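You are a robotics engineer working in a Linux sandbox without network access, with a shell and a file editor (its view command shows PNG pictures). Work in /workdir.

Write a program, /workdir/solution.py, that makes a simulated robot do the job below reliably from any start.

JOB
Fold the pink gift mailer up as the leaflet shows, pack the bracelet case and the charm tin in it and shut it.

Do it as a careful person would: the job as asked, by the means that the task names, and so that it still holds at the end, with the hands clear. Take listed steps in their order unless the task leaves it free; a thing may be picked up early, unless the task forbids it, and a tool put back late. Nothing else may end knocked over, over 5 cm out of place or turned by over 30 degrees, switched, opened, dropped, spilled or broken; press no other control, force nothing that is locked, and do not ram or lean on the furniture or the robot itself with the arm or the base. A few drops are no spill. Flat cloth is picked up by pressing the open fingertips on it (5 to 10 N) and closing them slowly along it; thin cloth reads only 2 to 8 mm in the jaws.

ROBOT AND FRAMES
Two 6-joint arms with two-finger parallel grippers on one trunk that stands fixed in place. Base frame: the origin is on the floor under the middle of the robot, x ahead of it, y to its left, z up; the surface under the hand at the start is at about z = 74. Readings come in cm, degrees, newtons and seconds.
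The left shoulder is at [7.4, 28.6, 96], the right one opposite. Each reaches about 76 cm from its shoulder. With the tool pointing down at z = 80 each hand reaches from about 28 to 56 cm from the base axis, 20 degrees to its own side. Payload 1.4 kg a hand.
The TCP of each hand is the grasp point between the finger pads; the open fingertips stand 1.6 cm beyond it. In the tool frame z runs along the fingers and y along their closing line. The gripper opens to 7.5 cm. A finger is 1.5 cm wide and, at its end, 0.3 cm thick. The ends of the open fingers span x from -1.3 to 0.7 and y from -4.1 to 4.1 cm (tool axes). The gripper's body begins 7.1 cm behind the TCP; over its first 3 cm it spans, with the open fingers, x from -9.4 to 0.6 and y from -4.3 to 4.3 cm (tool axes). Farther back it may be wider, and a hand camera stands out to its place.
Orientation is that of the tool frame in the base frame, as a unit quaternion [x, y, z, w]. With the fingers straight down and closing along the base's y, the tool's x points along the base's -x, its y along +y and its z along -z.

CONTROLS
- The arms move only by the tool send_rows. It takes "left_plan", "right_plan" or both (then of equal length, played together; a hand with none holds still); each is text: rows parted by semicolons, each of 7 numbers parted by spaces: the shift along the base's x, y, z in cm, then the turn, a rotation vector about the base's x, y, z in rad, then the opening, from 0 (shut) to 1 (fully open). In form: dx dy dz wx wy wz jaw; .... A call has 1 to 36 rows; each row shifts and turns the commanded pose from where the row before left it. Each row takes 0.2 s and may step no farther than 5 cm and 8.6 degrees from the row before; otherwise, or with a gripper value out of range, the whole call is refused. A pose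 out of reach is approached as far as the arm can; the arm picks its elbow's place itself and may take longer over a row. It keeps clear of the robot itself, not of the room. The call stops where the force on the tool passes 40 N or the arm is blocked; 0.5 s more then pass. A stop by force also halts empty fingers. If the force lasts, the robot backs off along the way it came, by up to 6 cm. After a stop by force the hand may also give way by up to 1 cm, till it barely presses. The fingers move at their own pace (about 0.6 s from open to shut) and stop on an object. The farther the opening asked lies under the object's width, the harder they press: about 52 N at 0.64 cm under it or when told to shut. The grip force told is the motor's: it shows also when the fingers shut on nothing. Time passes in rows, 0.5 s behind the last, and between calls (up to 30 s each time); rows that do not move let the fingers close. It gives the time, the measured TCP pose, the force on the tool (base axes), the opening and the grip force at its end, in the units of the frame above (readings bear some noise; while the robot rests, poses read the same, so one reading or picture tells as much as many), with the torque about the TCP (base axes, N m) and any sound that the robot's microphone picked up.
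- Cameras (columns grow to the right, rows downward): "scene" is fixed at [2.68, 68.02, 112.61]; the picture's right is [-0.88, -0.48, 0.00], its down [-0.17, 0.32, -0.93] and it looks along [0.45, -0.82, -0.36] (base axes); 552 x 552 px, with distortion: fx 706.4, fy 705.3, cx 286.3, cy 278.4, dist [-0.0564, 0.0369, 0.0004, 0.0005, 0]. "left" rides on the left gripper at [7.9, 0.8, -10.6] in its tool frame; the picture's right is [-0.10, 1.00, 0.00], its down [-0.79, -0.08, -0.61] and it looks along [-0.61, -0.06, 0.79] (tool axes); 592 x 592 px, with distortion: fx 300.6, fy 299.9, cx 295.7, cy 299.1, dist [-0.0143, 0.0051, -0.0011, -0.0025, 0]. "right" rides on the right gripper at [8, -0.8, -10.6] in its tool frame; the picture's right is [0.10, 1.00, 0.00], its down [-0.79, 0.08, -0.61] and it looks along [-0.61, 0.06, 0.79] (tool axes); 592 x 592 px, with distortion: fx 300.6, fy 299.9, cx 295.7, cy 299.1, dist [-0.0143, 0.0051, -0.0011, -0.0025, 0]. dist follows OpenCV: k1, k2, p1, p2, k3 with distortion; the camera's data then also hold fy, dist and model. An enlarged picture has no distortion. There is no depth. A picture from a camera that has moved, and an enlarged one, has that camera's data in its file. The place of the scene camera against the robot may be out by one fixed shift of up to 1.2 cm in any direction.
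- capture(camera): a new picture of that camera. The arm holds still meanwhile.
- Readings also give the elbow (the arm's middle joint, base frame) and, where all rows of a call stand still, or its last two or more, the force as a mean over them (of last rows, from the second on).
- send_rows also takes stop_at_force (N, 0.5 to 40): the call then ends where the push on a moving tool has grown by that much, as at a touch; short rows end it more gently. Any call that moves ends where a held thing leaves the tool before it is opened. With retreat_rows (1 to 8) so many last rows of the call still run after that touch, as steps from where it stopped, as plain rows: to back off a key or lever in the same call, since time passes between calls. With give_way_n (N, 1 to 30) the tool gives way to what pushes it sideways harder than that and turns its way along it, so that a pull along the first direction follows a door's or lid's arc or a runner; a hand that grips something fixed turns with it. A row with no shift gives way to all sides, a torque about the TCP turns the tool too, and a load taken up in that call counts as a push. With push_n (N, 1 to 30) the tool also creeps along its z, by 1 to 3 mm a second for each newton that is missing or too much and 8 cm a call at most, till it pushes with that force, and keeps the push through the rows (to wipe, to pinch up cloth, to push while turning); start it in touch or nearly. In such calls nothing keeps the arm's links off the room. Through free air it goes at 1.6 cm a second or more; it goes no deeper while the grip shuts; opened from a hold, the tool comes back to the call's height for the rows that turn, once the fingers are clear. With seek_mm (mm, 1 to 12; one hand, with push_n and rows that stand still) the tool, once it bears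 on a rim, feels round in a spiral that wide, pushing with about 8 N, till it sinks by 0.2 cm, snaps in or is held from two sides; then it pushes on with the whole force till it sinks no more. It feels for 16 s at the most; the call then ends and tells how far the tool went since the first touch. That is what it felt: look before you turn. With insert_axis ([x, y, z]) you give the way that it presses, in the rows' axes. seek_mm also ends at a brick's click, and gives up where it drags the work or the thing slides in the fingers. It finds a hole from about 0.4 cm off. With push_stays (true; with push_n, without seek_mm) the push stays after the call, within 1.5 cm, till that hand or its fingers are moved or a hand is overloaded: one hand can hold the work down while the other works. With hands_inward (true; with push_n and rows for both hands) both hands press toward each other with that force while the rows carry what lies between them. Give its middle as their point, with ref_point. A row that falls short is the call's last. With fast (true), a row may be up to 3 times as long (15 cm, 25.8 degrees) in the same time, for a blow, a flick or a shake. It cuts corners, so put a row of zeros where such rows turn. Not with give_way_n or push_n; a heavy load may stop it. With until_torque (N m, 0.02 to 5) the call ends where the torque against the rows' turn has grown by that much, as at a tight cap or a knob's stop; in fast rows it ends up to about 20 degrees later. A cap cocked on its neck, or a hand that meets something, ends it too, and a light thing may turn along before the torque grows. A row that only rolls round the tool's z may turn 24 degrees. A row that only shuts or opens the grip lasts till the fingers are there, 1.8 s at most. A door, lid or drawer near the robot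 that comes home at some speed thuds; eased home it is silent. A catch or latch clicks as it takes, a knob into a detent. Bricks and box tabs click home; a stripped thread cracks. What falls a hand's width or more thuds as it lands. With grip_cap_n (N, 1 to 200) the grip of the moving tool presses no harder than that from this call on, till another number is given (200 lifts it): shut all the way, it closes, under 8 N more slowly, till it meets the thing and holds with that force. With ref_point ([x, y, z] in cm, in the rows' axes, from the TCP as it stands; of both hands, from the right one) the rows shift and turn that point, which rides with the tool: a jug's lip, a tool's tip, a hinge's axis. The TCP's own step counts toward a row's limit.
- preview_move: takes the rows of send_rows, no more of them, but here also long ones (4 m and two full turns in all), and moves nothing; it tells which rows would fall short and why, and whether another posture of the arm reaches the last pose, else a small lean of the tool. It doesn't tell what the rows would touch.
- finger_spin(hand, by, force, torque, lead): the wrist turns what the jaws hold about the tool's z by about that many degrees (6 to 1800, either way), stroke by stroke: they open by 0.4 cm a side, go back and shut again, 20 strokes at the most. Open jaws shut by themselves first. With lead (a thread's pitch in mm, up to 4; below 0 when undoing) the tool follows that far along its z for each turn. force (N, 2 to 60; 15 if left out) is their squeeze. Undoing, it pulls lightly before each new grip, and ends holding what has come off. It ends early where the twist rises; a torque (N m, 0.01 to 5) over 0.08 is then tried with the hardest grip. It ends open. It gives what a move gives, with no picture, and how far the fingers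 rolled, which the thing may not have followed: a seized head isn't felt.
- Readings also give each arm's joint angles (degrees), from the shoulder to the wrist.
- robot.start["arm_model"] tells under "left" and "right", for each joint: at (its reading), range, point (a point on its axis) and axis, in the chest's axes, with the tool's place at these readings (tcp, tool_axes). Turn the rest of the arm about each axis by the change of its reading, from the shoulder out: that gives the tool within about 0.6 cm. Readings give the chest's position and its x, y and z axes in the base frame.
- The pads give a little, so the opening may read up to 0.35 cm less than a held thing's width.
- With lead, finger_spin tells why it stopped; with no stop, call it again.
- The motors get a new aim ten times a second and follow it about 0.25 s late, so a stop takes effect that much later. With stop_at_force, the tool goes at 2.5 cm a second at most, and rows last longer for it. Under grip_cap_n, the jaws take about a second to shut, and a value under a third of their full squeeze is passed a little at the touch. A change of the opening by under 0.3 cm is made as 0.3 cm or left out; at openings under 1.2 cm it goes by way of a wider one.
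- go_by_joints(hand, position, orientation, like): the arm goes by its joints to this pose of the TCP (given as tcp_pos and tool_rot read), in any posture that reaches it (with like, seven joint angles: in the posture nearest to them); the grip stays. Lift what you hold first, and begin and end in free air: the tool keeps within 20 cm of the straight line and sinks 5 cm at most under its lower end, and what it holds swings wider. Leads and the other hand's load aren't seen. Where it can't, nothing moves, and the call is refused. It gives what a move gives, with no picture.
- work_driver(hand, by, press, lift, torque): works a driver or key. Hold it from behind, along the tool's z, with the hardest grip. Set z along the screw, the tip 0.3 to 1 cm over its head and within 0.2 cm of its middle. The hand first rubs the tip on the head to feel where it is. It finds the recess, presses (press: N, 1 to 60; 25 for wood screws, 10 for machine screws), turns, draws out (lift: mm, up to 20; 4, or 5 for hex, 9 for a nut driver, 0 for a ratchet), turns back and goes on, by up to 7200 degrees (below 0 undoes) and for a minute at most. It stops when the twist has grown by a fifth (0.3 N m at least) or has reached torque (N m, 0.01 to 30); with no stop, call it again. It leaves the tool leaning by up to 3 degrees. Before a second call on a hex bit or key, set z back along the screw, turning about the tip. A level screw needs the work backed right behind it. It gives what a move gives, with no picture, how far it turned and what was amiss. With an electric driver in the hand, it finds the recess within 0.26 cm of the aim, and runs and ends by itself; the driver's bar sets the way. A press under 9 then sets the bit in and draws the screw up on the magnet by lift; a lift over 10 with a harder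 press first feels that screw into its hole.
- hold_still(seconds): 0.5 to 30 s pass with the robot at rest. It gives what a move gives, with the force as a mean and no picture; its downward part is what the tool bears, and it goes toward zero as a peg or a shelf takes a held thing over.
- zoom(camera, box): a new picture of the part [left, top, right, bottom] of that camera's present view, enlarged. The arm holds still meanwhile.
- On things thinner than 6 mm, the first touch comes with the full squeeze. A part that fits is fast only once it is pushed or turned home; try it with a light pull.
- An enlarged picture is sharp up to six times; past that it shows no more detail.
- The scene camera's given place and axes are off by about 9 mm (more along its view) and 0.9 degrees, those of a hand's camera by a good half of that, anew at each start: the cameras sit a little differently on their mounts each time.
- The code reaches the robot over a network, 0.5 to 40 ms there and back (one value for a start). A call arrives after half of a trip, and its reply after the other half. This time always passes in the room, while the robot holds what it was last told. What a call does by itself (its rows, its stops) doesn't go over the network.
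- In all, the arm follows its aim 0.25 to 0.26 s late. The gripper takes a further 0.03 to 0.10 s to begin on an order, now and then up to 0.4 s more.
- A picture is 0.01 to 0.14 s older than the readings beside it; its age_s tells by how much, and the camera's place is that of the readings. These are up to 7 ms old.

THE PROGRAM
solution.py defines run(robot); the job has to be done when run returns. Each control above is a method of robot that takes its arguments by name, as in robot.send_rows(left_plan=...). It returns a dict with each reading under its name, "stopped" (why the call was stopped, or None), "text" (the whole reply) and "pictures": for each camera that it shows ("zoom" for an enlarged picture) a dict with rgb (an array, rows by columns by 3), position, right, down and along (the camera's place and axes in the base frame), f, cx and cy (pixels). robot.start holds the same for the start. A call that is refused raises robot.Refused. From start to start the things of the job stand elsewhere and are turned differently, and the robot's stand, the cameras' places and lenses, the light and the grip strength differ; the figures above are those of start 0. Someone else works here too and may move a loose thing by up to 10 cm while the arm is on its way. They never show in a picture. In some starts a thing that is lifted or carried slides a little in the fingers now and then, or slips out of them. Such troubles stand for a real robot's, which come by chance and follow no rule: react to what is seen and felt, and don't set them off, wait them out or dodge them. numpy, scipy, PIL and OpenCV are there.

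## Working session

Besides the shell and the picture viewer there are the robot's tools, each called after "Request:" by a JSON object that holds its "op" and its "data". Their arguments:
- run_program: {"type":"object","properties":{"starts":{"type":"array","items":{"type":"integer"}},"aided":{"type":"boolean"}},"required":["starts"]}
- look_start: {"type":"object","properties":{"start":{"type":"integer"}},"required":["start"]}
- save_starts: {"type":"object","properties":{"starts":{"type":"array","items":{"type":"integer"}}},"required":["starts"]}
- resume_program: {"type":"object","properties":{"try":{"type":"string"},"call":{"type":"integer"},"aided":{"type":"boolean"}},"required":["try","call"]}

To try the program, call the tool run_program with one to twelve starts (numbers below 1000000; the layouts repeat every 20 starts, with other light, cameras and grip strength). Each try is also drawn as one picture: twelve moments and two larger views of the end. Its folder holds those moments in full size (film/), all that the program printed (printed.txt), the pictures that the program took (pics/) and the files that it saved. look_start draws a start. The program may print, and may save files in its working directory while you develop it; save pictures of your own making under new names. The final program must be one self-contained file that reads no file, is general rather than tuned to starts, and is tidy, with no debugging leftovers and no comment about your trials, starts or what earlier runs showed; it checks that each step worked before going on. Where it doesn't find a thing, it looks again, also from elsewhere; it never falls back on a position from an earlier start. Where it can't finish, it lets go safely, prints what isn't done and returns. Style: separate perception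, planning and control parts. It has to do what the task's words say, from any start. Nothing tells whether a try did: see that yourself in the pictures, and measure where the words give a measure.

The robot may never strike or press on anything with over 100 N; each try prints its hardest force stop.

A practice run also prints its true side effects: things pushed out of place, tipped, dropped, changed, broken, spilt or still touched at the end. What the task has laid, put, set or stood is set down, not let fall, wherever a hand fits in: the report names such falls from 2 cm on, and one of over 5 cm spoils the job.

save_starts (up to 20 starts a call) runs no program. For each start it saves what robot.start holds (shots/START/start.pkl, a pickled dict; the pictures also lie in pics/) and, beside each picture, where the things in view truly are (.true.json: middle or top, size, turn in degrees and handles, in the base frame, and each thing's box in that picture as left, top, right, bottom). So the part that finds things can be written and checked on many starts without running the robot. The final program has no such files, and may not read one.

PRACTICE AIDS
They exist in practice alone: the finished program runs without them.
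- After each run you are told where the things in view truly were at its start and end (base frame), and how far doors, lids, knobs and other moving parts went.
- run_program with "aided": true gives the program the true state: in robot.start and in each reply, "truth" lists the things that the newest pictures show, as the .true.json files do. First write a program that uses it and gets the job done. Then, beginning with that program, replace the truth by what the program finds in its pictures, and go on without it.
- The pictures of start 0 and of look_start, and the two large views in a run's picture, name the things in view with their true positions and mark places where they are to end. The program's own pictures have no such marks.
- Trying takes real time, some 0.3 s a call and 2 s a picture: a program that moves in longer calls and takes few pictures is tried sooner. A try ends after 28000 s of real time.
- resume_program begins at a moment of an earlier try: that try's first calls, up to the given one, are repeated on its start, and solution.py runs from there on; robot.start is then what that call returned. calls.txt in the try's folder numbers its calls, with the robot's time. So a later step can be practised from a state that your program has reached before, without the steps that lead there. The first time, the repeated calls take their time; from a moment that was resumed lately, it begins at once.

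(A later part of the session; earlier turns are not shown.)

```bash
cd /workdir; cat src/c_perception.py
```

```text
# =============================================================================
# Perception
# =============================================================================

class Picture:
    """A hand camera's picture with its lens and the arm's readings."""

    def __init__(self, data, hand, joints, tool, opening):
        self.rgb = data["rgb"]
        self.hand, self.joints, self.tool, self.opening = hand, joints, tool, opening
        self.focal = vec(data["f"], data.get("fy", data["f"]))
        self.centre = vec(data["cx"], data["cy"])
        self.dist = np.array(data.get("dist", np.zeros(5)), float)
        self.pose = frame(square_up(np.array([data["right"], data["down"], data["along"]]).T),
                          data["position"])
        self.size = vec(self.rgb.shape[1], self.rgb.shape[0])

    def project(self, pose, points):
        local = carry(invert(pose), points)
        flat = local[..., :2] / np.maximum(local[..., 2:], 0.5)
        x, y = np.clip(flat[..., 0], -2, 2), np.clip(flat[..., 1], -2, 2)
        k1, k2, p1, p2, k3 = self.dist
        r = x * x + y * y
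        gain = 1 + r * (k1 + r * (k2 + r * k3))
        bent = np.stack([x * gain + 2 * p1 * x * y + p2 * (r + 2 * x * x),
                         y * gain + p1 * (r + 2 * y * y) + 2 * p2 * x * y], -1)
        return np.where(local[..., 2:] > 0.5, bent * self.focal + self.centre, -1e4)

    def on_plane(self, pose, pixels, height):
        """Where the rays through pixels meet a level plane."""
        lens = np.array([[self.focal[0], 0, self.centre[0]], [0, self.focal[1], self.centre[1]], [0, 0, 1]])
        flat = cv2.undistortPoints(np.array(pixels, float).reshape(-1, 1, 2), lens, self.dist)[:, 0]
        rays = np.c_[flat, np.ones(len(flat))] @ pose[:3, :3].T
        return pose[:3, 3] + rays * ((height - pose[2, 3]) / np.minimum(rays[:, 2:], -1e-3))

    def inside(self, pixels, border=0):
        return ((pixels >= border) & (pixels <= self.size - 1 - border)).all(-1)

    @cached_property
    def contrast(self):
        return Contrast(self)

    def gripper_mask(self):
        """True where the hand's own fingers and body may hide the view."""
        mask, mount = np.zeros(self.rgb.shape[:2], np.uint8), invert(self.tool) @ self.pose
        for s in (1, -1):
            hull = self.project(mount, FINGER_HULL * (1, s, 1) + (0, s * self.opening / 2, 0))
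            cv2.fillConvexPoly(mask, cv2.convexHull(hull.astype(np.int32)), 1)
        mask[int(0.7 * len(mask)):] = 1
        return cv2.dilate(mask, np.ones((15, 15))) > 0

    def top_view(self, pose, image, grid, fill=0.0):
        """An image of this picture's size, read off at a grid of places."""
        pixels = self.project(pose, grid).astype(np.float32)
        return cv2.remap(image.astype(np.float32), pixels[..., 0], pixels[..., 1], cv2.INTER_LINEAR,
                         borderValue=(fill,) * 4)


def sample(image, pixels):
    return map_coordinates(image, [pixels[..., 1], pixels[..., 0]], order=1, mode="nearest")


def level_grid(centre, half, cell, height):
    """Places on a level square; rows go along x and columns along y."""
    steps = cell * np.arange(-round(half / cell), round(half / cell) + 1)
    x, y = np.meshgrid(centre[0] + steps, centre[1] + steps, indexing="ij")
    return np.dstack([x, y, np.full(x.shape, height)])


def channels(rgb, blur=1.0):
    return cv2.split(cv2.GaussianBlur(rgb.astype(np.float32), (0, 0), blur))


def card_or_wood(rgb):
    """1 where a picture shows pink, -1 where it shows wood colours, 0 elsewhere."""
    r, g, b = channels(rgb)
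    pink = (r - g > 0.08 * r + 8) & (b - g > -0.03 * r)
    wood = (r - b > 0.15 * r + 8) & (g - b > 0.07 * r + 2)
    return pink.astype(np.float32) - wood


FINGER_HULL = np.array([(0.75, -0.1, 1.7), (-0.5, -0.1, 1.7), (0.75, 0.4, 1.7), (-0.5, 0.4, 1.7),
                        (0.8, 3.4, -7.1), (0.8, -0.1, -7.1), (-9.4, 3.4, -7.1), (-9.4, -0.1, -7.1)])
FINGER_MARK = vec(0.6, 0.1, 1.37)


def find_fingertip(picture, near):
    """The pixel of the dark fingertip that reaches up to about this pixel."""
    scale = picture.focal[0] / 300
    corner = np.maximum(near - scale * vec(36, 32), 0).astype(int)
    end = (near + scale * vec(36, 48)).astype(int)
    grey = picture.rgb[corner[1]:end[1], corner[0]:end[0]].max(2).astype(np.float32)
    grey = cv2.GaussianBlur(grey, (0, 0), 0.4 * scale)
    dark, light = np.percentile(grey[-int(10 * scale):], 15), np.percentile(grey[:int(14 * scale)], 30)
    count, labels, stats, _ = cv2.connectedComponentsWithStats((grey < (dark + light) / 2).astype(np.uint8))
    rooted = [i for i in range(1, count) if stats[i, 1] + stats[i, 3] == len(grey) and stats[i, 1] > 0]
    if not rooted or light - dark < 35:
        return None
    rows, columns = np.nonzero(labels == max(rooted, key=lambda i: stats[i, 4]))
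    top = rows < rows.min() + 5 * scale
    if np.ptp(columns[top]) > 14 * scale:
        return None
    return corner + vec(columns[top].mean(), rows[top].mean())


# ---- How the mailer looks ------------------------------------------------------

NAMES = list(PANELS)
MAP_CELL, MAP_CORNER = 0.05, vec(-19, -37)


def draw_panel_map():
    """The flat blank as a raster of panel numbers, -1 beside it."""
    raster = np.zeros((1240, 760), np.uint8)
    for number, panel in enumerate(PANELS.values()):
        rings = [np.round((ring - MAP_CORNER) / MAP_CELL).astype(np.int32) for ring in [panel.outline] + panel.holes]
        cv2.fillPoly(raster, rings, number + 1)
    return raster.astype(int) - 1


PANEL_MAP = draw_panel_map()


def panel_at(points):
    cells = np.clip(np.round((points[..., :2] - MAP_CORNER) / MAP_CELL), 0, vec(*PANEL_MAP.shape[::-1]) - 1).astype(int)
    return PANEL_MAP[cells[..., 1], cells[..., 0]]


def surface_points(frames, spacing):
    """Points all over the panels."""
    spots = level_grid((0, -6), 30, spacing, 0.0).reshape(-1, 3)
    number = panel_at(spots)
    return np.vstack([carry(frames[name], spots[number == k]) for k, name in enumerate(NAMES)])


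def edge_samples(spacing=0.4):
    """Points along each panel's outline: panel, neighbouring panel, place and outward normal."""
    found = []
    for number, panel in enumerate(PANELS.values()):
        for ring in [panel.outline] + panel.holes:
            for a, b in zip(ring, np.roll(ring, -1, 0)):
                along = unit(vec(*(b - a), 0))
                for s in np.arange(0.3, np.linalg.norm(b - a) - 0.25, spacing):
                    found.append((number, vec(*a, 0) + along * s, np.cross(along, EZ)))
    numbers, points, normals = map(np.array, zip(*found))
    return numbers, panel_at(points + 0.08 * normals), points, normals


EDGE_PANEL, EDGE_NEIGHBOUR, EDGE_POINT, EDGE_NORMAL = edge_samples()
RIDES_ON = {hinge: np.array([hinge in hinge_chain(name) for name in NAMES]) for hinge in HINGES}


def first_hit(frames, eye, points):
    """How far beyond each point the ray from the eye first meets card (below zero: before it)."""
    rays, nearest = unit(points - eye), np.full(len(points), np.inf)
    for number, name in enumerate(NAMES):
        start, local = carry(invert(frames[name]), eye), rays @ frames[name][:3, :3]
        for face in (CARD / 2, -CARD / 2):
            way = (face - start[2]) / np.where(np.abs(local[:, 2]) < 1e-6, 1e-6, local[:, 2])
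            met = (way > 0) & (panel_at(start + way[:, None] * local) == number)
            nearest[met] = np.minimum(nearest, way)[met]
    return nearest - np.linalg.norm(points - eye, axis=1)


class Outline:
    """The edges of the mailer that a camera sees: against the table (open) or against more card."""

    def __init__(self, picture, camera, frames, wanted=None):
        chosen = np.ones(len(EDGE_PANEL), bool) if wanted is None else wanted[EDGE_PANEL]
        poses = np.array([frames[name] for name in NAMES])
        panel, neighbour = EDGE_PANEL[chosen], EDGE_NEIGHBOUR[chosen]
        rotation, eye = poses[panel, :3, :3], camera[:3, 3]
        points = np.einsum("nij,nj->ni", rotation, EDGE_POINT[chosen]) + poses[panel, :3, 3]
        out, face = np.einsum("nij,nj->ni", rotation, EDGE_NORMAL[chosen]), rotation[:, :, 2]
        across = unit(np.cross(np.cross(face, out), points - eye))
        across *= np.sign((across * out).sum(1))[:, None]
        points = points + CARD / 2 * face * np.sign((across * face).sum(1))[:, None]
        behind = first_hit(frames, eye, points + 0.25 * across)
        folded = (face * poses[neighbour, :3, 2]).sum(1) < 0.8
        pixels = picture.project(camera, points)
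        keep = (((neighbour < 0) | folded) & (behind > np.where(neighbour < 0, -0.1, 0.8))
                & (first_hit(frames, eye, points - 0.05 * across) > -0.7)
                & (points[:, 2] > TABLE - 0.1) & picture.inside(pixels, 4))
        along = unit(picture.project(camera, points + 0.05 * np.cross(face, out)) - pixels)
        normals = along[:, ::-1] * (1, -1)
        normals *= np.sign(((picture.project(camera, points + 0.05 * across) - pixels) * normals).sum(1))[:, None]
        self.panel, self.points, self.open = panel[keep], points[keep], np.isinf(behind[keep])
        self.pixels, self.normals = pixels[keep], normals[keep]


class Contrast:
    """Measures how strongly a picture changes across edges."""

    def __init__(self, picture):
        r, g, b = channels(picture.rgb, 0.7)
        self.pink, self.shade = r + b - 2 * g, 100 * np.log(r + 2 * g + b + 60)
        self.pink_in_any_light = 600 * np.clip(self.pink / (r + g + b + 30), 0, 0.18)
        self.colour = card_or_wood(picture.rgb)
        foreign = cv2.morphologyEx((self.colour == 0).astype(np.uint8), cv2.MORPH_OPEN, np.ones((6, 6)))
        self.hidden = (picture.gripper_mask() | (cv2.dilate(foreign, np.ones((7, 7))) > 0)).astype(np.float32)

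    def across(self, outline, reach):
        """For each edge point: offsets along its normal, and the contrast at each."""
        steps = np.arange(-reach - 0.5, reach + 0.6, 0.5)
        places = outline.pixels[:, None] + steps[None, :, None] * outline.normals[:, None]
        pink, shade = sample(self.pink_in_any_light if reach > 4 else self.pink, places), sample(self.shade, places)
        contrast = np.where(outline.open[:, None], pink[:, :-2] - pink[:, 2:], 2.5 * np.abs(shade[:, :-2] - shade[:, 2:]))
        return steps[1:-1], contrast * (sample(self.hidden, places[:, 1:-1]) < 0.5)

    def nearest(self, outline, reach):
        """For each edge point: the offset of the strongest edge within reach, and whether there is one."""
        steps, contrast = self.across(outline, reach)
        best = np.clip(contrast.argmax(1), 1, len(steps) - 2)
        a, b, c = (contrast[np.arange(len(best)), best + k] for k in (-1, 0, 1))
        offset = steps[best] + 0.5 * np.clip(0.5 * (a - c) / (a - 2 * b + c - 1e-6), -1, 1)
        return offset, (b > 12) & (b >= np.maximum(a, c)) & (np.minimum(a, c) > 0)


def search_mailer(views, angles, centre, reach, yaws, cell=0.5):
    """The place and yaw at which the mailer best covers the pink in (picture, camera) views."""
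    spots = level_grid((0, -6), 30, 1.5, 0.0).reshape(-1, 3)
    card = surface_points(panel_frames(np.eye(4), angles), 1.5)
    distance = np.linalg.norm(spots[:, None, :2] - card[None, :, :2], axis=2).min(1)
    points = np.vstack([card, spots[(distance > 1.4) & (distance < 4)]])
    signs = np.where(np.arange(len(points)) < len(card), 1, -1)
    levels, size, margin = np.round(points[:, 2] / 1.5) * 1.5, 2 * round(reach / cell) + 1, 42
    colours = [card_or_wood(picture.rgb) * ~picture.gripper_mask() for picture, _ in views]
    maps = {level: sum(picture.top_view(camera, colour, level_grid(centre, reach + margin, cell, TABLE + level))
                       for (picture, camera), colour in zip(views, colours)) for level in set(levels)}
    best = (-np.inf,)
    for yaw in yaws:
        cells = np.round((points @ turn(EZ, yaw).T + margin) / cell).astype(int)
        score = sum(sign * maps[level][i:i + size, k:k + size] for sign, level, (i, k, _) in zip(signs, levels, cells))
        i, k = np.unravel_index(score.argmax(), score.shape)
        best = max(best, (score[i, k], centre[0] + cell * (i - size // 2), centre[1] + cell * (k - size // 2), yaw))
    return best[1:]


# ---- The table and the loose things ----------------------------------------------

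class Room:
    """How far the table is free: from its near edge to the stands behind."""

    CELL = 0.25

    def __init__(self, views, mailer):
        grid = level_grid((42, 0), 44, self.CELL, TABLE)
        self.x, self.y = grid[:, 0, 0], grid[0, :, 1]
        seen, table, steps = [], [], []
        for picture, camera in views:
            r, g, b = channels(picture.rgb)
            green = cv2.dilate((g > r + 12).astype(np.uint8), np.ones((21, 21))) > 0
            clear = picture.top_view(camera, ~(picture.gripper_mask() | green), grid) > 0.99
            colours = np.log(picture.top_view(camera, picture.rgb, grid) + 20)
            step = np.linalg.norm(np.roll(colours, 1, 0) - np.roll(colours, -2, 0), axis=2)
            plain = picture.top_view(camera, card_or_wood(picture.rgb), grid)
            seen.append(clear)
            table.append(clear & (np.abs(plain) > 0.5))
            steps.append(np.minimum(step, 0.4) * clear)
        count = np.sum(seen, 0)
        blocked = (count > 0) & ~np.any(table, 0) & (self.x > mailer[0])[:, None]
        blocked = cv2.morphologyEx(blocked.astype(np.uint8), cv2.MORPH_OPEN, np.ones((3, 5)))
        self.stands = minimum_filter1d(np.where(blocked.any(0), self.x[blocked.argmax(0)], self.x[-1]), int(7 / self.CELL))
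        lines = np.sum(steps, 0) / np.maximum(count, 1)
        self.edge = self.find_edge(lines, count > 0, mailer)

    def find_edge(self, lines, seen, mailer):
        """The farthest long straight line between the robot and the mailer's middle."""
        rows, columns = np.arange(len(self.x))[:, None], np.arange(len(self.y))
        strength = np.zeros(len(self.x))
        for slope in np.arange(-0.15, 0.151, 0.005):
            along = np.clip(rows + np.round(slope * self.y / self.CELL).astype(int), 0, len(self.x) - 1)
            strength = np.maximum(strength, (lines[along, columns] ** 0.5).sum(1) / np.maximum(seen[along, columns].sum(1), 150))
        strength[(self.x > mailer[0] - 8) | (self.x < 10)] = 0
        return self.x[strength > 0.85 * strength.max()].max()

    def overlap(self, points):
        """How far some points reach into the room that a stand may take up, whichever way it faces."""
        x, y, z = (points - TABLE * EZ).T
        return (x - np.interp(y, self.y, self.stands) - np.interp(z, (0, 22.5, 27.5, 29), (0, 5.4, 2.6, 25))).max()


class Thing:
    """A flat thing to be packed, and the hand that takes it."""

    def __init__(self, name, hand, outline, height):
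        self.name, self.hand, self.outline, self.height = name, hand, np.array(outline), height
        self.radius, self.width = np.linalg.norm(self.outline, axis=1).max(), np.ptp(self.outline[:, 1])

    def corners(self, place, yaw):
        return self.outline @ turn(EZ, yaw)[:2, :2].T + place

    def find(self, picture, camera):
        """The best sighting in a picture: how well it fits (0 to 1), its place and its yaw."""
        near = [found for found in self.sightings(picture, camera) if np.linalg.norm(found[1]) < 90]
        return max(near, key=lambda found: found[0], default=(0.0, None, 0.0))


def clusters(mask, gap, least):
    """The pixels of a mask, in groups that lie more than a gap apart."""
    labels = cv2.connectedComponents(cv2.dilate(mask.astype(np.uint8), np.ones((gap, gap))))[1][mask]
    pixels = np.argwhere(mask)[:, ::-1]
    return [pixels[labels == label] for label in np.flatnonzero(np.bincount(labels) >= least)]


class Case(Thing):
    """A dark red box that is known by the line of gold writing on its lid."""

    WRITING = 5.7
    RIM = np.array([(x, s * 2.7, 0, 0, s, 0) for x in np.arange(-3.5, 3.6, 0.5) for s in (1, -1)]
                   + [(s * 4.2, y, 0, s, 0, 0) for y in np.arange(-2, 2.1, 0.5) for s in (1, -1)])

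    def sightings(self, picture, camera):
        r, g, b = channels(picture.rgb, 0.8)
        red, hidden = (r - g) / (r + 10) * (b - g > -0.06 * r), picture.gripper_mask().astype(np.float32)
        marks = cv2.morphologyEx(np.log(g + 20), cv2.MORPH_TOPHAT, np.ones((17, 17))) * (cv2.blur(red, (13, 13)) > 0.13)
        for pixels in [c for level in (0.2, 0.35, 0.55) for gap in (3, 7) for c in clusters(marks > level, gap, 25)]:
            writing = picture.on_plane(camera, pixels, TABLE + self.height)[:, :2].astype(np.float32)
            place, size, yaw = cv2.minAreaRect(writing)
            if abs(max(size) - self.WRITING) > 1.0 or min(size) > 1.7:
                continue
            yaw = wrap(yaw + 90 * (size[1] > size[0]), 180)
            top = frame(turn(EZ, yaw), (*place, TABLE + self.height))
            inner, outer = (picture.project(camera, carry(top, self.RIM[:, :3] + out * self.RIM[:, 3:])) for out in (-0.6, 0.7))
            stands_out = (sample(red, outer) < 0.1) | (np.abs(np.log((sample(b, outer) + 10) / (sample(b, inner) + 10))) > 0.12)
            shown = picture.inside(outer) & (sample(hidden, outer) < 0.5)
            good = (sample(red, inner) > 0.2) * (0.4 + 0.6 * stands_out)
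            if sample(b - g, pixels).mean() < np.median(sample(b - g, inner)):
                yield np.where(shown, good, 0.6).mean() - 0.05 * abs(max(size) - self.WRITING), vec(*place), yaw


class Tin(Thing):
    """A round tin that is known by its green lid."""

    LID = (0.9, 1.7)

    def shadow(self, place, eye):
        """The lid's outline as seen from an eye, on the plane through its middle."""
        middle, flat = TABLE + np.mean(self.LID), self.corners(place, 0)
        rings = [eye[:2] + (flat - eye[:2]) * (eye[2] - middle) / (eye[2] - TABLE - z) for z in self.LID]
        return cv2.convexHull(np.vstack(rings).astype(np.float32))

    def sightings(self, picture, camera):
        r, g, _ = channels(picture.rgb, 0.8)
        ground = ((card_or_wood(picture.rgb) != 0) | picture.gripper_mask()).astype(np.float32)
        for level in (0.0, 0.06, 0.15, 0.3):
            green = cv2.morphologyEx((g - r > level * (g + 10)).astype(np.uint8), cv2.MORPH_CLOSE, np.ones((3, 3)))
            green = cv2.morphologyEx(green, cv2.MORPH_OPEN, np.ones((5, 5)))
            for contour in [c[:, 0] for c in cv2.findContours(green, cv2.RETR_EXTERNAL, cv2.CHAIN_APPROX_NONE)[0] if len(c) >= 50]:
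                blob = picture.on_plane(camera, contour, TABLE + np.mean(self.LID))[:, :2].astype(np.float32)
                hull = cv2.convexHull(blob)
                place, size, _ = cv2.minAreaRect(hull)
                if not 1.4 * self.radius < max(size) < 3 * self.radius:
                    continue
                shadow = self.shadow(place, camera[:3, 3])
                shared = cv2.intersectConvexConvex(hull, shadow)[0] * cv2.contourArea(blob) / cv2.contourArea(hull)
                alone = sample(ground, 1.45 * contour - 0.45 * contour.mean(0)).mean()
                yield shared / (cv2.contourArea(hull) + cv2.contourArea(shadow) - shared) * min(alone / 0.7, 1), vec(*place), 0.0


CASE = Case("bracelet case", "right", [(4.2, 2.7), (-4.2, 2.7), (-4.2, -2.7), (4.2, -2.7)], 1.8)
TIN = Tin("charm tin", "left", [(2.5 * cos(a), 2.5 * sin(a)) for a in range(0, 360, 15)], 1.7)
THINGS = (CASE, TIN)


# ---- The belief ----------------------------------------------------------------

WIDE_TO_FINE = (40, 40, 30, 20, 12, 8, 5, 4, 3, 3)      # how far edges are sought, pixels


class Estimate:
    """Gaussian belief over the arms' errors, the mailer's pose and its hinge angles."""

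    ARM_SPREAD = np.r_[[0.5, 0.7, 1.0, 2.5, 2.5, 2.5],      # joint offsets
                       [0.0, 0.04, 0.06, 0.35, 0.35, 0.3],   # sag per N m
                       [0.9, 0.9, 0.5, 0.6, 0.6, 0.5],       # place of the shoulder
                       [0.45, 0.45, 0.45, 0.4, 0.4, 0.4]]    # place of the camera
    ARM_MEAN = np.r_[np.zeros(6), [0.0, 0.04, 0.03, 0.6, 0.8, 0.3], np.zeros(12)]
    ARM = {"left": slice(0, 24), "right": slice(24, 48)}
    POSE, ANGLES, JITTER = slice(48, 51), slice(51, 65), slice(65, 71)

    def __init__(self, arms):
        self.arms = arms
        self.mean = np.r_[self.ARM_MEAN, self.ARM_MEAN, [40, 0, 0], np.zeros(14 + 6)]
        spread = np.r_[self.ARM_SPREAD, self.ARM_SPREAD, [5, 5, 10], np.full(14, 0.1), np.ones(6)]
        self.cov = np.diag(spread ** 2 + 1e-8)

    # ---- what the belief says

    @property
    def floor(self):
        x, y, yaw = self.mean[self.POSE]
        return frame(turn(EZ, yaw), (x, y, TABLE + CARD / 2))

    @property
    def angles(self):
        return dict(zip(HINGES, self.mean[self.ANGLES]))

    def frames(self):
        return panel_frames(self.floor, self.angles)

    def index(self, hinge):
        return self.ANGLES.start + HINGES.index(hinge)

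    def spread(self, hinge):
        return np.sqrt(self.cov[self.index(hinge), self.index(hinge)])

    def sag(self, hand):
        """How far each link bends beyond its motor, degrees per N m."""
        return np.maximum(self.mean[self.ARM[hand]][6:12], 0)

    def arm_errors(self, hand, joints, errors=None):
        """The joints' offsets and the shoulder's displacement at these joint angles."""
        errors = self.mean[self.ARM[hand]] if errors is None else errors
        arm = self.arms[hand]
        return (errors[:6] + errors[6:12] * arm.gravity(joints),
                small_frame(errors[12:15], errors[15:18], arm.points[0]))

    def correction(self, hand, joints, errors=None):
        """Takes a pose that rides on the hand from where it is read to where it is."""
        offsets, shoulder = self.arm_errors(hand, joints, errors)
        arm = self.arms[hand]
        return shoulder @ arm.chain(joints + offsets)[0] @ invert(arm.chain(joints)[0])

    def camera(self, picture, state=None):
        state = self.mean if state is None else state
        errors, jitter = state[self.ARM[picture.hand]], state[self.JITTER]
        return (self.correction(picture.hand, picture.joints, errors) @ picture.tool
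                @ small_frame(jitter[:3], jitter[3:], vec(-4.3, 0, -12))
                @ self.mounted(picture, errors))

    @staticmethod
    def mounted(picture, errors):
        """The camera's pose in its tool's frame."""
        return invert(picture.tool) @ picture.pose @ small_frame(errors[18:21], errors[21:24])

    # ---- changing it

    def reset(self, index, value, spread):
        self.mean[index] = value
        self.cov[index, :] = self.cov[:, index] = 0
        self.cov[index, index] = spread ** 2

    def expect(self, hinge, angle, spread):
        self.reset(self.index(hinge), angle, spread)

    def loosen(self, shift, yaw):
        """The mailer may have slid by about this much."""
        self.cov[self.POSE, self.POSE] += np.diag(vec(shift, shift, yaw) ** 2)

    def slacken(self, hinge, spread):
        self.cov[self.index(hinge), self.index(hinge)] += spread ** 2

    def place(self, pose, shift, yaw):
        """The mailer lies about here."""
        for index, value, spread in zip(np.r_[self.POSE], pose, (shift, shift, yaw)):
            self.reset(index, value, spread)

    def see_fingertips(self, picture):
        """Ties the camera's mount to the fingertips that it shows."""
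        part = self.ARM[picture.hand]
        marks = np.array([FINGER_MARK * (1, s, 1) + (0, s * picture.opening / 2, 0) for s in (1, -1)])
        found = [find_fingertip(picture, p) for p in picture.project(self.mounted(picture, self.mean[part]), marks)]
        if any(f is None for f in found):
            return False

        def pixels(state):
            return picture.project(self.mounted(picture, state[part]), marks).ravel()

        state = self.mean.copy()
        for _ in range(4):
            slope = np.array([(pixels(state + 1e-3 * e) - pixels(state)) / 1e-3 for e in np.eye(len(state))]).T
            miss = np.ravel(found) - pixels(state) + slope @ (state - self.mean)
            variance = slope @ self.cov @ slope.T + np.eye(4) * (0.4 * picture.focal[0] / 300) ** 2
            gain = self.cov @ slope.T @ np.linalg.inv(variance)
            state = self.mean + gain @ miss
        if miss @ np.linalg.solve(variance, miss) > 25:
            return False
        self.mean, self.cov = state, self.cov - gain @ slope @ self.cov
        return True

    def camera_slopes(self, picture):
        """How the camera shifts and turns (base axes, cm and rad) with each number of the state."""
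        base = self.camera(picture)
        slopes = np.zeros((6, len(self.mean)))
        for i in np.r_[self.ARM[picture.hand], self.JITTER]:
            state = self.mean.copy()
            state[i] += 1e-3
            moved = self.camera(picture, state)
            slopes[:, i] = np.r_[moved[:3, 3] - base[:3, 3], turn_vector(moved[:3, :3] @ base[:3, :3].T)] / 1e-3
        return slopes

    def edge_slopes(self, picture, camera, camera_slopes, frames, outline):
        """How far each edge point moves along its picture normal with each number of the state."""
        points = outline.points
        pull = np.stack([((picture.project(camera, points + 1e-3 * e) - outline.pixels) * outline.normals).sum(1) / 1e-3
                         for e in np.eye(3)], 1)
        slopes = -np.c_[pull, np.cross(points - camera[:3, 3], pull)] @ camera_slopes
        slopes[:, self.POSE] = np.c_[pull[:, :2], np.radians(np.cross(points - frames["floor"][:3, 3], pull)[:, 2])]
        for hinge in HINGES:
            pivot, axis = carry(frames[hinge], PANELS[hinge].pivot), frames[hinge][:3, :3] @ PANELS[hinge].axis
            slopes[:, self.index(hinge)] = RIDES_ON[hinge][outline.panel] * np.radians(np.cross(points - pivot, pull) @ axis)
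        return slopes

    def fit_edges(self, picture, reaches, wanted=None):
        """Draws the belief onto the edges in a picture; returns how many fit, and how many should."""
        for i, spread in zip(np.r_[self.JITTER], [0.04] * 3 + [0.15] * 3):
            self.reset(i, 0.0, spread)
        prior, information = self.mean.copy(), np.linalg.inv(self.cov)
        camera_slopes = self.camera_slopes(picture)
        for reach in reaches:
            camera, frames = self.camera(picture), self.frames()
            outline = Outline(picture, camera, frames, wanted)
            offset, good = picture.contrast.nearest(outline, reach)
            good &= outline.open | (reach <= 4)
            slopes = self.edge_slopes(picture, camera, camera_slopes, frames, outline)
            start, scale = self.mean.copy(), np.where(outline.open, max(reach / 4, 0.7), 1.2)
            for _ in range(4):
                miss = offset - slopes @ (self.mean - start)
                weight = 0.2 * good / (scale ** 2 + miss ** 2)
                self.cov = np.linalg.inv(information + slopes.T @ (slopes * weight[:, None]))
                self.mean = self.mean + self.cov @ (slopes.T @ (weight * miss) - information @ (self.mean - prior))
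        clear = outline.open & (sample(picture.contrast.hidden, outline.pixels) < 0.5)
        return vec((clear & good & (np.abs(miss) < 1.5)).sum(), clear.sum())

    def views(self, pictures):
        state = self.mean.copy()
        state[self.JITTER] = 0
        return [(picture, self.camera(picture, state)) for picture in pictures]

    def fit_pose(self, pictures, wanted=None):
        """Finds the mailer by the wanted panels' edges, near where it was or else farther off."""
        mean, cov = self.mean.copy(), self.cov.copy()
        for afresh in (False, True) if cov[self.POSE, self.POSE].max() < 90 else (True,):
            if afresh:
                x, y, yaw = mean[self.POSE]
                self.place(search_mailer(self.views(pictures), self.angles, (x, y), 24, yaw + np.arange(-45, 46, 3)), 3, 4)
            fitting, visible = sum(self.fit_edges(picture, WIDE_TO_FINE, wanted) for picture in pictures)
            if fitting > max(0.7 * visible, 30):
                return True
            self.mean, self.cov = mean.copy(), cov.copy()
        return False

    def sweep(self, views, hinge, low, high, wanted):
        """The angle of a hinge at which the wanted panels' edges show best."""
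        def score(angle):
            frames, total = panel_frames(self.floor, {**self.angles, hinge: angle}), 0.0
            for picture, camera in views:
                outline = Outline(picture, camera, frames, wanted)
                clear = sample(picture.contrast.hidden, outline.pixels) < 0.5
                total += (clear * (np.minimum(picture.contrast.across(outline, 1)[1].max(1), 40) - 12)).sum()
            return total

        return max(np.arange(low, high + 1, 2.0), key=score)

    def track(self, pictures, changed):
        """Finds the mailer and its changed hinges, each within a range; says whether the pictures bear that out."""
        def riding(hinges):
            return np.any([np.zeros(len(NAMES), bool)] + [RIDES_ON[hinge] for hinge in hinges], 0)

        unknown = [hinge for hinge in HINGES if hinge in changed]
        before = self.mean.copy(), self.cov.copy()
        found = self.fit_pose(pictures, ~riding(unknown))
        views = self.views(pictures)
        for k, hinge in enumerate(unknown):
            wanted = riding([hinge]) & ~riding(unknown[k + 1:])
            self.expect(hinge, self.sweep(views, hinge, *changed[hinge], wanted), 3)
        if found and unknown:
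            for picture in pictures:
                self.fit_edges(picture, (4, 3, 3), riding(unknown))
        elif not found and not (unknown and self.fit_pose(pictures)):
            self.mean, self.cov = before
            return False
        return True
```

```bash
cd /workdir; cat src/d_control.py
```

```text
# =============================================================================
# Control
# =============================================================================

JAW = 7.5
UNREACHED = 20.0
SERVO_GIVE = 1 / vec(5.2, 5.2, 5.2, 0.35, 0.35, 0.35)    # degrees per N m


class Station:
    """A place on a hand's way: the true pose, the opening, and the force exerted at the tool point ref."""

    def __init__(self, pose, jaw=None, push=(0, 0, 0), ref=TIP):
        self.pose, self.jaw, self.push, self.ref = pose, jaw, np.asarray(push, float), np.asarray(ref, float)

    @property
    def point(self):
        return carry(self.pose, self.ref)

    def shifted(self, shift):
        return Station(frame(None, shift) @ self.pose, self.jaw, self.push, self.ref)

    def toward(self, other, share):
        rotation = turn(np.degrees(turn_vector(other.pose[:3, :3] @ self.pose[:3, :3].T)), share) @ self.pose[:3, :3]
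        ref = (1 - share) * self.ref + share * other.ref
        point = (1 - share) * self.point + share * other.point
        return Station(frame(rotation, point - rotation @ ref), (1 - share) * self.jaw + share * other.jaw,
                       (1 - share) * self.push + share * other.push, ref)


class Control:
    """Moves the hands to true poses, by way of the estimate of the arms' errors."""

    def __init__(self, robot):
        self.robot = robot
        self.reading = robot.start
        chest = np.array(robot.start["chest position"], float)
        self.arms = {h: Arm(robot.start["arm_model"][h], chest) for h in HANDS}
        self.estimate = Estimate(self.arms)
        self.sent, self.aimed, self.station = {}, {}, {}
        self.clicks = 0
        self.room = None
        for hand in HANDS:
            self.rebase(hand, min(JAW, round(self.opening(hand), 1)))

    # ---- readings

    def read_pose(self, hand):
        return frame(Rotation.from_quat(self.reading[hand + "_tool_rot"]).as_matrix(),
                     self.reading[hand + "_tcp_pos"])

    def joints(self, hand):
        return np.array(self.reading[hand + "_joint angles"], float)[JOINTS]

    def opening(self, hand):
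        return self.reading[hand + "_grip_width"]

    def force(self, hand):
        return np.array(self.reading.get(hand + "_mean force", self.reading[hand + "_force"]), float)

    def pose(self, hand):
        """Where the tool truly is."""
        return self.estimate.correction(hand, self.joints(hand)) @ self.read_pose(hand)

    def count_clicks(self):
        self.clicks += " ".join(re.findall(r"heard:.*", self.reading["text"])).count("click")

    def picture(self, hand, box=None):
        if box is None:
            data = self.robot.capture(camera=hand)["pictures"][hand]
        else:
            data = self.robot.zoom(camera=hand, box=list(box))["pictures"]["zoom"]
        return Picture(data, hand, self.joints(hand), self.read_pose(hand), self.opening(hand))

    # ---- from stations to rows

    def rebase(self, hand, jaw):
        """Takes the place where the hand stands as the place where it is told to be."""
        self.sent[hand], self.aimed[hand] = self.read_pose(hand), self.joints(hand)
        self.station[hand] = Station(self.pose(hand), jaw)

    def anchor(self, hand):
        """In free air: tells the arm outright to be where it is, so that later rows start from a known pose."""
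        pose, joints, reading = self.read_pose(hand), self.joints(hand), self.reading
        with suppress(self.robot.Refused):
            self.reading = self.robot.go_by_joints(hand=hand, position=reading[hand + "_tcp_pos"],
                                                   orientation=reading[hand + "_tool_rot"], like=reading[hand + "_joint angles"])
            self.sent[hand], self.aimed[hand] = pose, joints
            self.station[hand] = Station(self.pose(hand), self.station[hand].jaw)

    def joints_for(self, hand, station, seed):
        """The joint aims that bring the tool to a station with its force, and the miss."""
        arm = self.arms[hand]
        for _ in range(3):
            offsets, shoulder = self.estimate.arm_errors(hand, seed)
            goal = invert(shoulder) @ station.pose
            true, _ = arm.solve(goal, seed + offsets, margin=-8)
            seed, change = true - offsets, np.abs(true - offsets - seed).max()
            if change < 4:
                break
        pose, points, axes = arm.chain(true)
        torque = np.cross(axes, carry(pose, station.ref) - points) @ station.push / 100
        joints = seed + torque * (SERVO_GIVE + self.estimate.sag(hand))
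        allowed = np.clip(joints, arm.limits[:, 0] + 1.5, arm.limits[:, 1] - 1.5)
        reached = arm.chain(true + allowed - joints)[0]
        miss = np.r_[goal[:3, 3] - reached[:3, 3], 15 * turn_vector(goal[:3, :3] @ reached[:3, :3].T)]
        return allowed, np.linalg.norm(miss)

    def lacks(self, hand, joints, jaw):
        """How much room the hand and its wrist lack in a posture: from the trunk, and from the stands."""
        pose, wrist, _ = self.arms[hand].chain(joints)
        half = (JAW if jaw is None else jaw) / 2 + 0.3
        gripper = carry(pose, np.vstack([GRIPPER, TIP + half * EY, TIP - half * EY]))
        behind = np.r_[np.where(gripper[:, 2] < 91, 18.8, 15.5) - gripper[:, 0], 17 - wrist[3:, 0], 0]
        outline = carry(self.estimate.correction(hand, joints), np.vstack([gripper, wrist[3] + 4.5 * BALL, wrist[4] + 5 * BALL]))
        return behind.max(), max(self.room.overlap(outline) + 0.6, 0) if self.room else 0

    def crowding(self, hand, station):
        """How much room a hand lacks at a station; a great deal where it cannot get at all."""
        joints, miss = self.joints_for(hand, station, self.arms[hand].rest)
        behind, ahead = self.lacks(hand, joints, station.jaw)
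        return UNREACHED + miss + behind if miss > 0.1 or behind > 0 else ahead

    def rows(self, hand, stations, step, exact=True):
        """Stations and joint aims, row by row, along straight lines."""
        out, last, joints = [], self.station[hand], self.aimed[hand]
        for station in stations:
            station = Station(station.pose, last.jaw if station.jaw is None else station.jaw, station.push, station.ref)
            way = np.linalg.norm(carry(last.pose, station.ref) - station.point)
            angle = np.degrees(np.linalg.norm(turn_vector(station.pose[:3, :3] @ last.pose[:3, :3].T)))
            push = np.linalg.norm(station.push - last.push)
            count = int(np.ceil(max(way / step, angle / min(7.0, 2 + 3 * step), push / 8, 1e-6)))
            for k in range(1, count + 1):
                between = last.toward(station, k / count)
                joints, miss = self.joints_for(hand, between, joints)
                if exact and miss > (0.4 if k == count else 1.2):
                    raise Trouble(f"the {hand} hand cannot reach along its path")
                out.append((between, joints))
            last = station
        return out

    def send(self, rows, **options):
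        """Sends rows, each a station and joint aims for one or both hands; returns why they were cut short."""
        plans = {hand: [] for hand in rows[0]}
        for row in rows:
            for hand, (station, joints) in row.items():
                pose, last = self.arms[hand].chain(joints)[0], self.sent[hand]
                numbers = [*(pose[:3, 3] - last[:3, 3]), *turn_vector(pose[:3, :3] @ last[:3, :3].T),
                           np.clip(station.jaw / JAW, 0, 1)]
                plans[hand].append(" ".join(f"{v:.5f}" for v in numbers))
                self.station[hand], self.aimed[hand], self.sent[hand] = station, joints, pose
        self.reading = self.robot.send_rows(**{hand + "_plan": "; ".join(plan) for hand, plan in plans.items()},
                                            **options)
        self.count_clicks()
        return self.reading["stopped"] or next((k for k in self.reading if "out of reach" in k), None)

    def split(self, rows):
        """The same rows, with more put between those that lie too far apart."""
        out, last = [], dict(self.aimed)
        for row in rows:
            count = 1
            for hand, (_, joints) in row.items():
                step = invert(self.arms[hand].chain(last[hand])[0]) @ self.arms[hand].chain(joints)[0]
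                count = max(count, np.linalg.norm(step[:3, 3]) / 4.4, np.degrees(np.linalg.norm(turn_vector(step[:3, :3]))) / 7.6)
            for share in np.linspace(0, 1, int(np.ceil(count)) + 1)[1:]:
                out.append({hand: (station, last[hand] + share * (joints - last[hand]))
                            for hand, (station, joints) in row.items()})
            last.update({hand: joints for hand, (_, joints) in row.items()})
        return out

    def play(self, paths, **options):
        """Plays paths for one or both hands, and goes on where card only slipped from between the fingers."""
        length = max(len(path) for path in paths.values())
        rows = self.split([{hand: path[min(k, len(path) - 1)] for hand, path in paths.items()} for k in range(length)])
        slips = 0
        while rows:
            fault = self.send(rows[:36], **options)
            if not fault:
                rows = rows[36:]
                continue
            still = {hand: (self.station[hand], self.aimed[hand]) for hand in HANDS}
            for hand in HANDS:
                self.rebase(hand, self.station[hand].jaw)
            slips += 1
            if "left the tool" not in fault or slips > 6:
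                raise Trouble(f"a move was cut short: {fault}")
            stopped_in = re.search(r"row (\d+)", fault)
            done = min(int(stopped_in.group(1)) if stopped_in else 36, len(rows), 36) - 1
            rows = self.split([{**still, **row} for row in rows[done:]])

    def move(self, hand, *stations, step=3.0, rest=0, exact=True, **options):
        path = self.rows(hand, stations, step, exact)
        self.play({hand: path + path[-1:] * rest}, **options)

    def settle(self, hand, station, tries=3, within=0.15):
        """Shifts the aim till the tool has caught up with a station that it trails."""
        shift = np.zeros(3)
        for _ in range(tries):
            miss = station.point - carry(self.pose(hand), station.ref)
            if np.linalg.norm(miss) < within:
                break
            shift += np.clip(0.8 * miss, -1, 1)
            self.move(hand, station.shifted(shift), step=1.0)

    def move_both(self, step=3.0, **stations):
        """Moves both hands so that they pass their stations together."""
        for pair in zip(*stations.values()):
            self.play({hand: self.rows(hand, [station], step) for hand, station in zip(stations, pair)})

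    def steered(self, hand, joints, most):
        """A posture, shifted by at most so far to where the hand has room."""
        behind, ahead = self.lacks(hand, joints, None)
        shift = frame(None, np.clip(behind - ahead, -most, most) * EX)
        return self.arms[hand].solve(shift @ self.arms[hand].chain(joints)[0], joints)[0]

    def swing(self, **stations):
        """Takes hands through free air by their joints, steering clear of the trunk and the stands."""
        paths = {}
        for hand, station in stations.items():
            start = self.aimed[hand]
            goal, miss = self.joints_for(hand, station, self.arms[hand].rest)
            if miss > 0.3:
                raise Trouble(f"the {hand} hand cannot reach its place")
            station = Station(station.pose, self.station[hand].jaw if station.jaw is None else station.jaw, ref=station.ref)
            count = int(np.ceil(max((np.abs(goal - start) / (3, 3, 4, 5, 5, 5)).max(), 1)))
            paths[hand] = [(station, self.steered(hand, start + (goal - start) * k / count, 1.5 * min(k, count - k)))
                           for k in range(1, count + 1)]
        self.play(paths)

    def grip(self, hand, jaw, rows=5, **options):
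        now = self.station[hand]
        self.play({hand: [(Station(now.pose, jaw, now.push, now.ref), self.aimed[hand])] * rows}, **options)

    def wait(self, seconds):
        self.reading = self.robot.hold_still(seconds=seconds)
        self.count_clicks()

    def feel_down(self, hand, station, start):
        """Lowers the tool, from so far over a station, till it touches; returns how far over it the tool then is."""
        for lift in np.arange(start, -2.0, -0.3):
            self.move(hand, station.shifted(lift * EZ), step=1.0)
            if self.force(hand)[2] > 9:
                return carry(self.pose(hand), station.ref)[2] - station.point[2]
        raise Trouble(f"the {hand} hand finds nothing to press on")

    def bear_down(self, hand, station, start=0.5):
        """Sets the tool down by feel and presses with a station's push; returns how far that lifts the aim."""
        lift = self.feel_down(hand, Station(station.pose, station.jaw, ref=station.ref), start) + 0.2
        for _ in range(6):
            self.move(hand, station.shifted(lift * EZ), step=1.0, rest=1)
            excess = self.force(hand)[2] + station.push[2]
            if abs(excess) < 2.5:
                break
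            lift += np.clip(0.035 * excess, -0.5, 0.5)
        return lift

    def press_along(self, hand, stations, lift, chunk=3, **options):
        """Follows stations that press down, keeping their push by feel; returns the last lift of the aim."""
        for first in range(0, len(stations), chunk):
            part = stations[first:first + chunk]
            self.move(hand, *[station.shifted(lift * EZ) for station in part], step=0.8, **options)
            lift += np.clip((self.force(hand)[2] + part[-1].push[2]) / 35, -0.3, 0.4)
        return lift
```

```bash
cd /workdir; sed -n 1,270p src/e_planning.py
```

```text
# =============================================================================
# Planning
# =============================================================================

OWN = {"left": 1, "right": -1}
OTHER = {"left": "right", "right": "left"}
SETTING_TIME = 8.0
TRAY = ("front", "roll", "inner", "far side", "near side", "far front ear", "near front ear")
SIGHT = vec(1.7, 0, 16.7)       # the tool point in the middle of the camera's clear view


def tool_pose(point, heading, lean=0.0, toward=0.0, ref=TIP):
    """The tool with its point ref at a place, turned by heading and leaning toward a bearing."""
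    rotation = turn(vec(-sin(toward), cos(toward), 0), lean) @ turn(EZ, heading) @ FINGERS_DOWN
    return frame(rotation, np.asarray(point, float) - rotation @ ref)


def fingertip(side, gap):
    """The tool point at the end of one finger."""
    return TIP + (0, side * (gap / 2 + 0.12), 0)


def on_table(point, heading, lean=0.0, toward=0.0, jaw=None, push=(0, 0, 0), ref=TIP):
    """A station in the base's axes, with its height from the table."""
    return Station(tool_pose(np.add(point, (0, 0, TABLE)), heading, lean, toward, ref), jaw, push, ref)


def touches(station, points, margin=0.3):
    """Whether the hand at a station would meet any of these points."""
    x, y, z = carry(invert(station.pose), points).T
    depth, beside = TIP[2] - z + margin, np.abs(y) - station.jaw / 2
    fingers = ((depth > 0) & (x > -0.6 - 1.02 * depth - margin) & (x < 0.8 + margin)
               & (beside > -margin) & (beside < 0.35 + 0.35 * depth + margin) & (depth < 9))
    body = (depth >= 9) & (depth < 26) & (x > -9.7) & (x < np.where(depth > 10.6, 11.3, 1)) & (np.abs(y) < 4.8)
    return (fingers | body).any()


class Crease:
    """The place where a panel that lies on the table is worked: on its hinge, facing out by a bearing."""

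    def __init__(self, x, y, bearing, width):
        self.origin, self.bearing, self.width = vec(x, y, 0), bearing, width
        self.out = vec(cos(bearing), sin(bearing), 0)

    def point(self, out, up):
        return self.origin + out * self.out + up * EZ


class Mover:
    """Ways of the hands about the mailer, and looks at it."""

    def __init__(self, robot):
        self.control = Control(robot)
        self.estimate = self.control.estimate
        self.parked = {}
        self.mount_known = set()
        self.sightings = {}
        self.locked = False
        self.lost = False
        self.unsure = {}
        self.surveys = 0

    @property
    def pose(self):
        return self.estimate.mean[Estimate.POSE].copy()

    @property
    def room(self):
        return self.control.room

    def angle(self, hinge):
        return self.estimate.angles[hinge]

    def at(self, point, heading, lean=0.0, toward=0.0, jaw=None, push=(0, 0, 0), ref=TIP, mailer=None):
        """A station in the mailer's axes, with its height from the table."""
        x, y, yaw = self.pose if mailer is None else mailer
        base = frame(turn(EZ, yaw), (x, y, TABLE))
        return Station(base @ tool_pose(point, heading, lean, toward, ref), jaw, base[:3, :3] @ vec(*push), ref)

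    def folded(self, panel, **angles):
        """A panel's pose in the mailer's axes, with some hinges at other angles."""
        return panel_frames(frame(None, EZ * CARD / 2), {**self.estimate.angles, **angles})[panel]

    def travel_height(self):
        """A height at which the fingertips clear the mailer as it stands."""
        frames = self.estimate.frames()
        return 3.0 + max(carry(frames[name], np.c_[panel.outline, np.zeros(len(panel.outline))])[:, 2].max()
                         for name, panel in PANELS.items())

    def raised(self, hand, station, height):
        """A station lifted to a height, and leant if it is out of reach or too near the stands there."""
        point = vec(*station.point[:2], max(height, station.point[2]))
        axis = unit(np.cross(EZ, self.control.arms[hand].points[0] - point))
        rotations = [turn(axis, lean) @ station.pose[:3, :3] for lean in (0, 8, 16, 24, -8, -16)]
        return min((Station(frame(rotation, point - rotation @ station.ref), station.jaw, ref=station.ref) for rotation in rotations),
                   key=lambda leant: self.control.crowding(hand, leant))

    def rise(self, hand, height=None):
        now, height = self.control.station[hand], height or self.travel_height()
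        if now.point[2] < height - 0.5:
            self.control.move(hand, self.raised(hand, now, height), exact=False)

    def come_over(self, hand, station, height=None):
        height = height or self.travel_height()
        self.rise(hand, height)
        self.control.swing(**{hand: self.raised(hand, station, height)})

    def park(self, *hands):
        """Takes hands out to their own sides."""
        away = [hand for hand in hands if self.control.station[hand] is not self.parked.get(hand)]
        for hand in away:
            self.rise(hand, self.travel_height() + 3)
        if away:
            self.control.swing(**{hand: on_table((29, OWN[hand] * 38, 18), -OWN[hand] * 20) for hand in away})
        self.parked.update({hand: self.control.station[hand] for hand in away})

    def hold_down(self, hand, x, y, heading, lean, toward, force=20):
        def press(height, push=0):
            return self.at((x, y, height), heading, lean, toward, 0, (0, 0, -push))

        self.come_over(hand, press(2))
        self.control.move(hand, press(1.2))
        self.control.bear_down(hand, press(CARD, force))

    def let_go(self, hand, jaw=4):
        self.control.grip(hand, jaw, rows=3)
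        self.rise(hand)

    def back_off(self):
        """Lets go of the card, draws both hands back along their fingers and lifts them clear."""
        control = self.control
        for hand in HANDS:
            now = control.station[hand]
            with suppress(Trouble):
                if now.point[2] < self.travel_height() - 0.5:
                    free = Station(now.pose, min(control.opening(hand) + 1.3, JAW), ref=now.ref)
                    control.move(hand, free, rest=3, exact=False, grip_cap_n=200)
                    control.move(hand, free.shifted(-4 * now.pose[:3, 2]), step=1.5, exact=False)
        for hand in HANDS:
            with suppress(Trouble):
                self.rise(hand)
            control.anchor(hand)

    # ---- looking

    @contextmanager
    def checked(self, hand, y, changed=None, side=1):
        """Frames a piece of work: backs off if it goes wrong, and in any case looks at what came of it."""
        try:
            yield
        except Trouble as trouble:
            print(f"Backing off: {trouble}.")
            self.back_off()
        self.look(hand, y, changed, side)

    def picture_from(self, hand, station):
        self.control.swing(**{hand: station})
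        if hand not in self.mount_known and self.estimate.see_fingertips(self.control.picture(hand, (170, 190, 430, 450))):
            self.mount_known.add(hand)
        return self.control.picture(hand)

    def look(self, hand, y, changed=None, side=1, alone=True):
        """Looks down on the mailer at y from two sides and brings the estimate up to date."""
        s = OWN[hand]
        self.unsure.update(changed or {})
        if alone:
            self.rise(hand)
            self.park(OTHER[hand])
        for back in (0, 9):
            views = [self.at((0, y, 3 + back / 2), -s * 90, 14 + back, s * 90, JAW, ref=SIGHT),
                     self.at((2.5 * side - 1.5, y, 3 + back / 2), -s * 15, 10 + back, s * 150, JAW, ref=SIGHT)]
            views = [self.raised(hand, view, 0) for view in views]
            self.rise(hand)
            pictures = [self.picture_from(hand, view) for view in views]
            self.estimate.loosen(1.0, 3.0)
            for hinge in HINGES:
                free = self.angle(hinge) > 3 and not (self.locked and hinge in TRAY)
                self.estimate.slacken(hinge, 1.5 if free else 0.2)
            if self.estimate.track(pictures, self.unsure):
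                self.unsure, self.lost = {}, False
                return pictures
        raise Trouble("the mailer is not where it was seen")

    def pictures_of_table(self):
        """Pictures of the whole table, from somewhat other places each time."""
        pictures, (dx, swerve) = [], ((0, 0), (-2, -25), (2, 25))[self.surveys % 3]
        self.surveys += 1
        for hand in HANDS:
            self.park(*HANDS)
            s = OWN[hand]
            for x, y, heading in ((40, 10, -20), (28, 6, -35), (38, 24, -90), (36, 52, -75)):
                views = [self.raised(hand, on_table((x + k * dx, s * y, 18), s * (heading + k * swerve), jaw=JAW), self.travel_height())
                         for k in (1, 0)]
                pictures.append(self.picture_from(hand, min(views, key=lambda view: self.control.crowding(hand, view))))
        self.park(*HANDS)
        return sorted(pictures, key=lambda picture: -(picture.contrast.colour > 0).sum())

    def note_things(self, pictures, things):
        """Keeps the best sighting of each thing; returns the things that were seen."""
        seen = []
        for thing in things:
            fit, place, yaw = max((thing.find(*view) for view in self.estimate.views(pictures)), key=lambda f: f[0])
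            if fit > 0.78:
                self.sightings[thing] = (place, yaw)
                seen.append(thing)
        return seen

    def survey(self):
        """Finds the blank, the free part of the table and the things to pack."""
        pictures = self.pictures_of_table()
        if not self.estimate.fit_pose(pictures):
            raise Trouble("the flat mailer is not to be seen")
        self.control.room, self.lost = Room(self.estimate.views(pictures), self.pose), False
        self.note_things(pictures, THINGS)

    def find_mailer(self):
        """Looks all over the table for the mailer, and at every crease that may have given way."""
        pictures = self.pictures_of_table()
        for hinge, angle in self.estimate.angles.items():
            if angle > 3 and not (self.locked and hinge in TRAY):
                self.unsure.setdefault(hinge, (max(angle - 30, 0), angle + 14))
        self.estimate.loosen(10, 15)
        self.estimate.track(pictures, self.unsure)
        self.look("left", 0)
        self.look("right", -16)

    def calibrate(self):
        """Learns each arm's errors from close pictures of the blank, in postures like those of the work."""
        x = min(38, self.room.stands[np.abs(self.room.y) < 22].min() - 13)
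        self.estimate.loosen(1.0, 3.0)
        for hand in ("right", "left"):
            self.park(OTHER[hand])
            s = OWN[hand]
            for dx, y, z, heading, lean, toward in ((3, 16, 8, 0, 40, 90), (6, 12, 6, 10, 10, 170), (0, 2, 8, -95, 25, 90),
                                                    (7, 8, 6, -80, 5, 150), (-8, 8, 6, -85, 0, 0), (0, 8, 8, -60, 15, -90)):
                station = on_table((x + dx, s * y + self.pose[1] - 5, z), s * heading, lean, s * toward, JAW)
                if not self.control.crowding(hand, station):
                    self.estimate.fit_pose([self.picture_from(hand, station)])


class Folder(Mover):
    """The folds."""

    def lift_edge(self, hand, crease, heading):
        """Bends a flat panel up: one fingertip pins its parent while the other pad carries its edge."""
        control, width, span = self.control, crease.width, JAW - 0.85
        inner = -np.sign(vec(-sin(heading), cos(heading), 0) @ crease.out)

        def pinch(roll, gap, press, jaw, height=0.0):
            return self.at(crease.point(width - span, CARD + height), heading, roll, crease.bearing + 180,
                           jaw, (0, 0, -press), fingertip(inner, gap))

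        def squeeze(roll, jaw, lift):
            above = roll + 4 * (control.opening(hand) < JAW - 0.5)
            path = [(above, control.station[hand].jaw)] * 2 + [(above, JAW)] * 2 + [(roll, JAW)] * 2 + [(roll, jaw)] * 4
            return control.press_along(hand, [pinch(r, span - 0.2, 28, opening) for r, opening in path], lift, chunk=10)

        def edge(angle):
            return vec(held - width * (1 - cos(angle)) + 0.15 * sin(angle), width * sin(angle) - 0.15 * cos(angle) - 0.15)

        self.come_over(hand, pinch(2, JAW, 0, JAW))
        control.move(hand, pinch(2, JAW, 0, JAW, 1.4), grip_cap_n=13)
        lift = control.bear_down(hand, pinch(2, JAW, 28, JAW), 0.8)
        for roll in np.arange(2, -4.5, -1.2):
            lift = squeeze(roll, span - 1.1, lift)
            if control.opening(hand) > span - 0.9:
                break
        roll -= 1.8
        lift = squeeze(roll, width - 1, lift)
```

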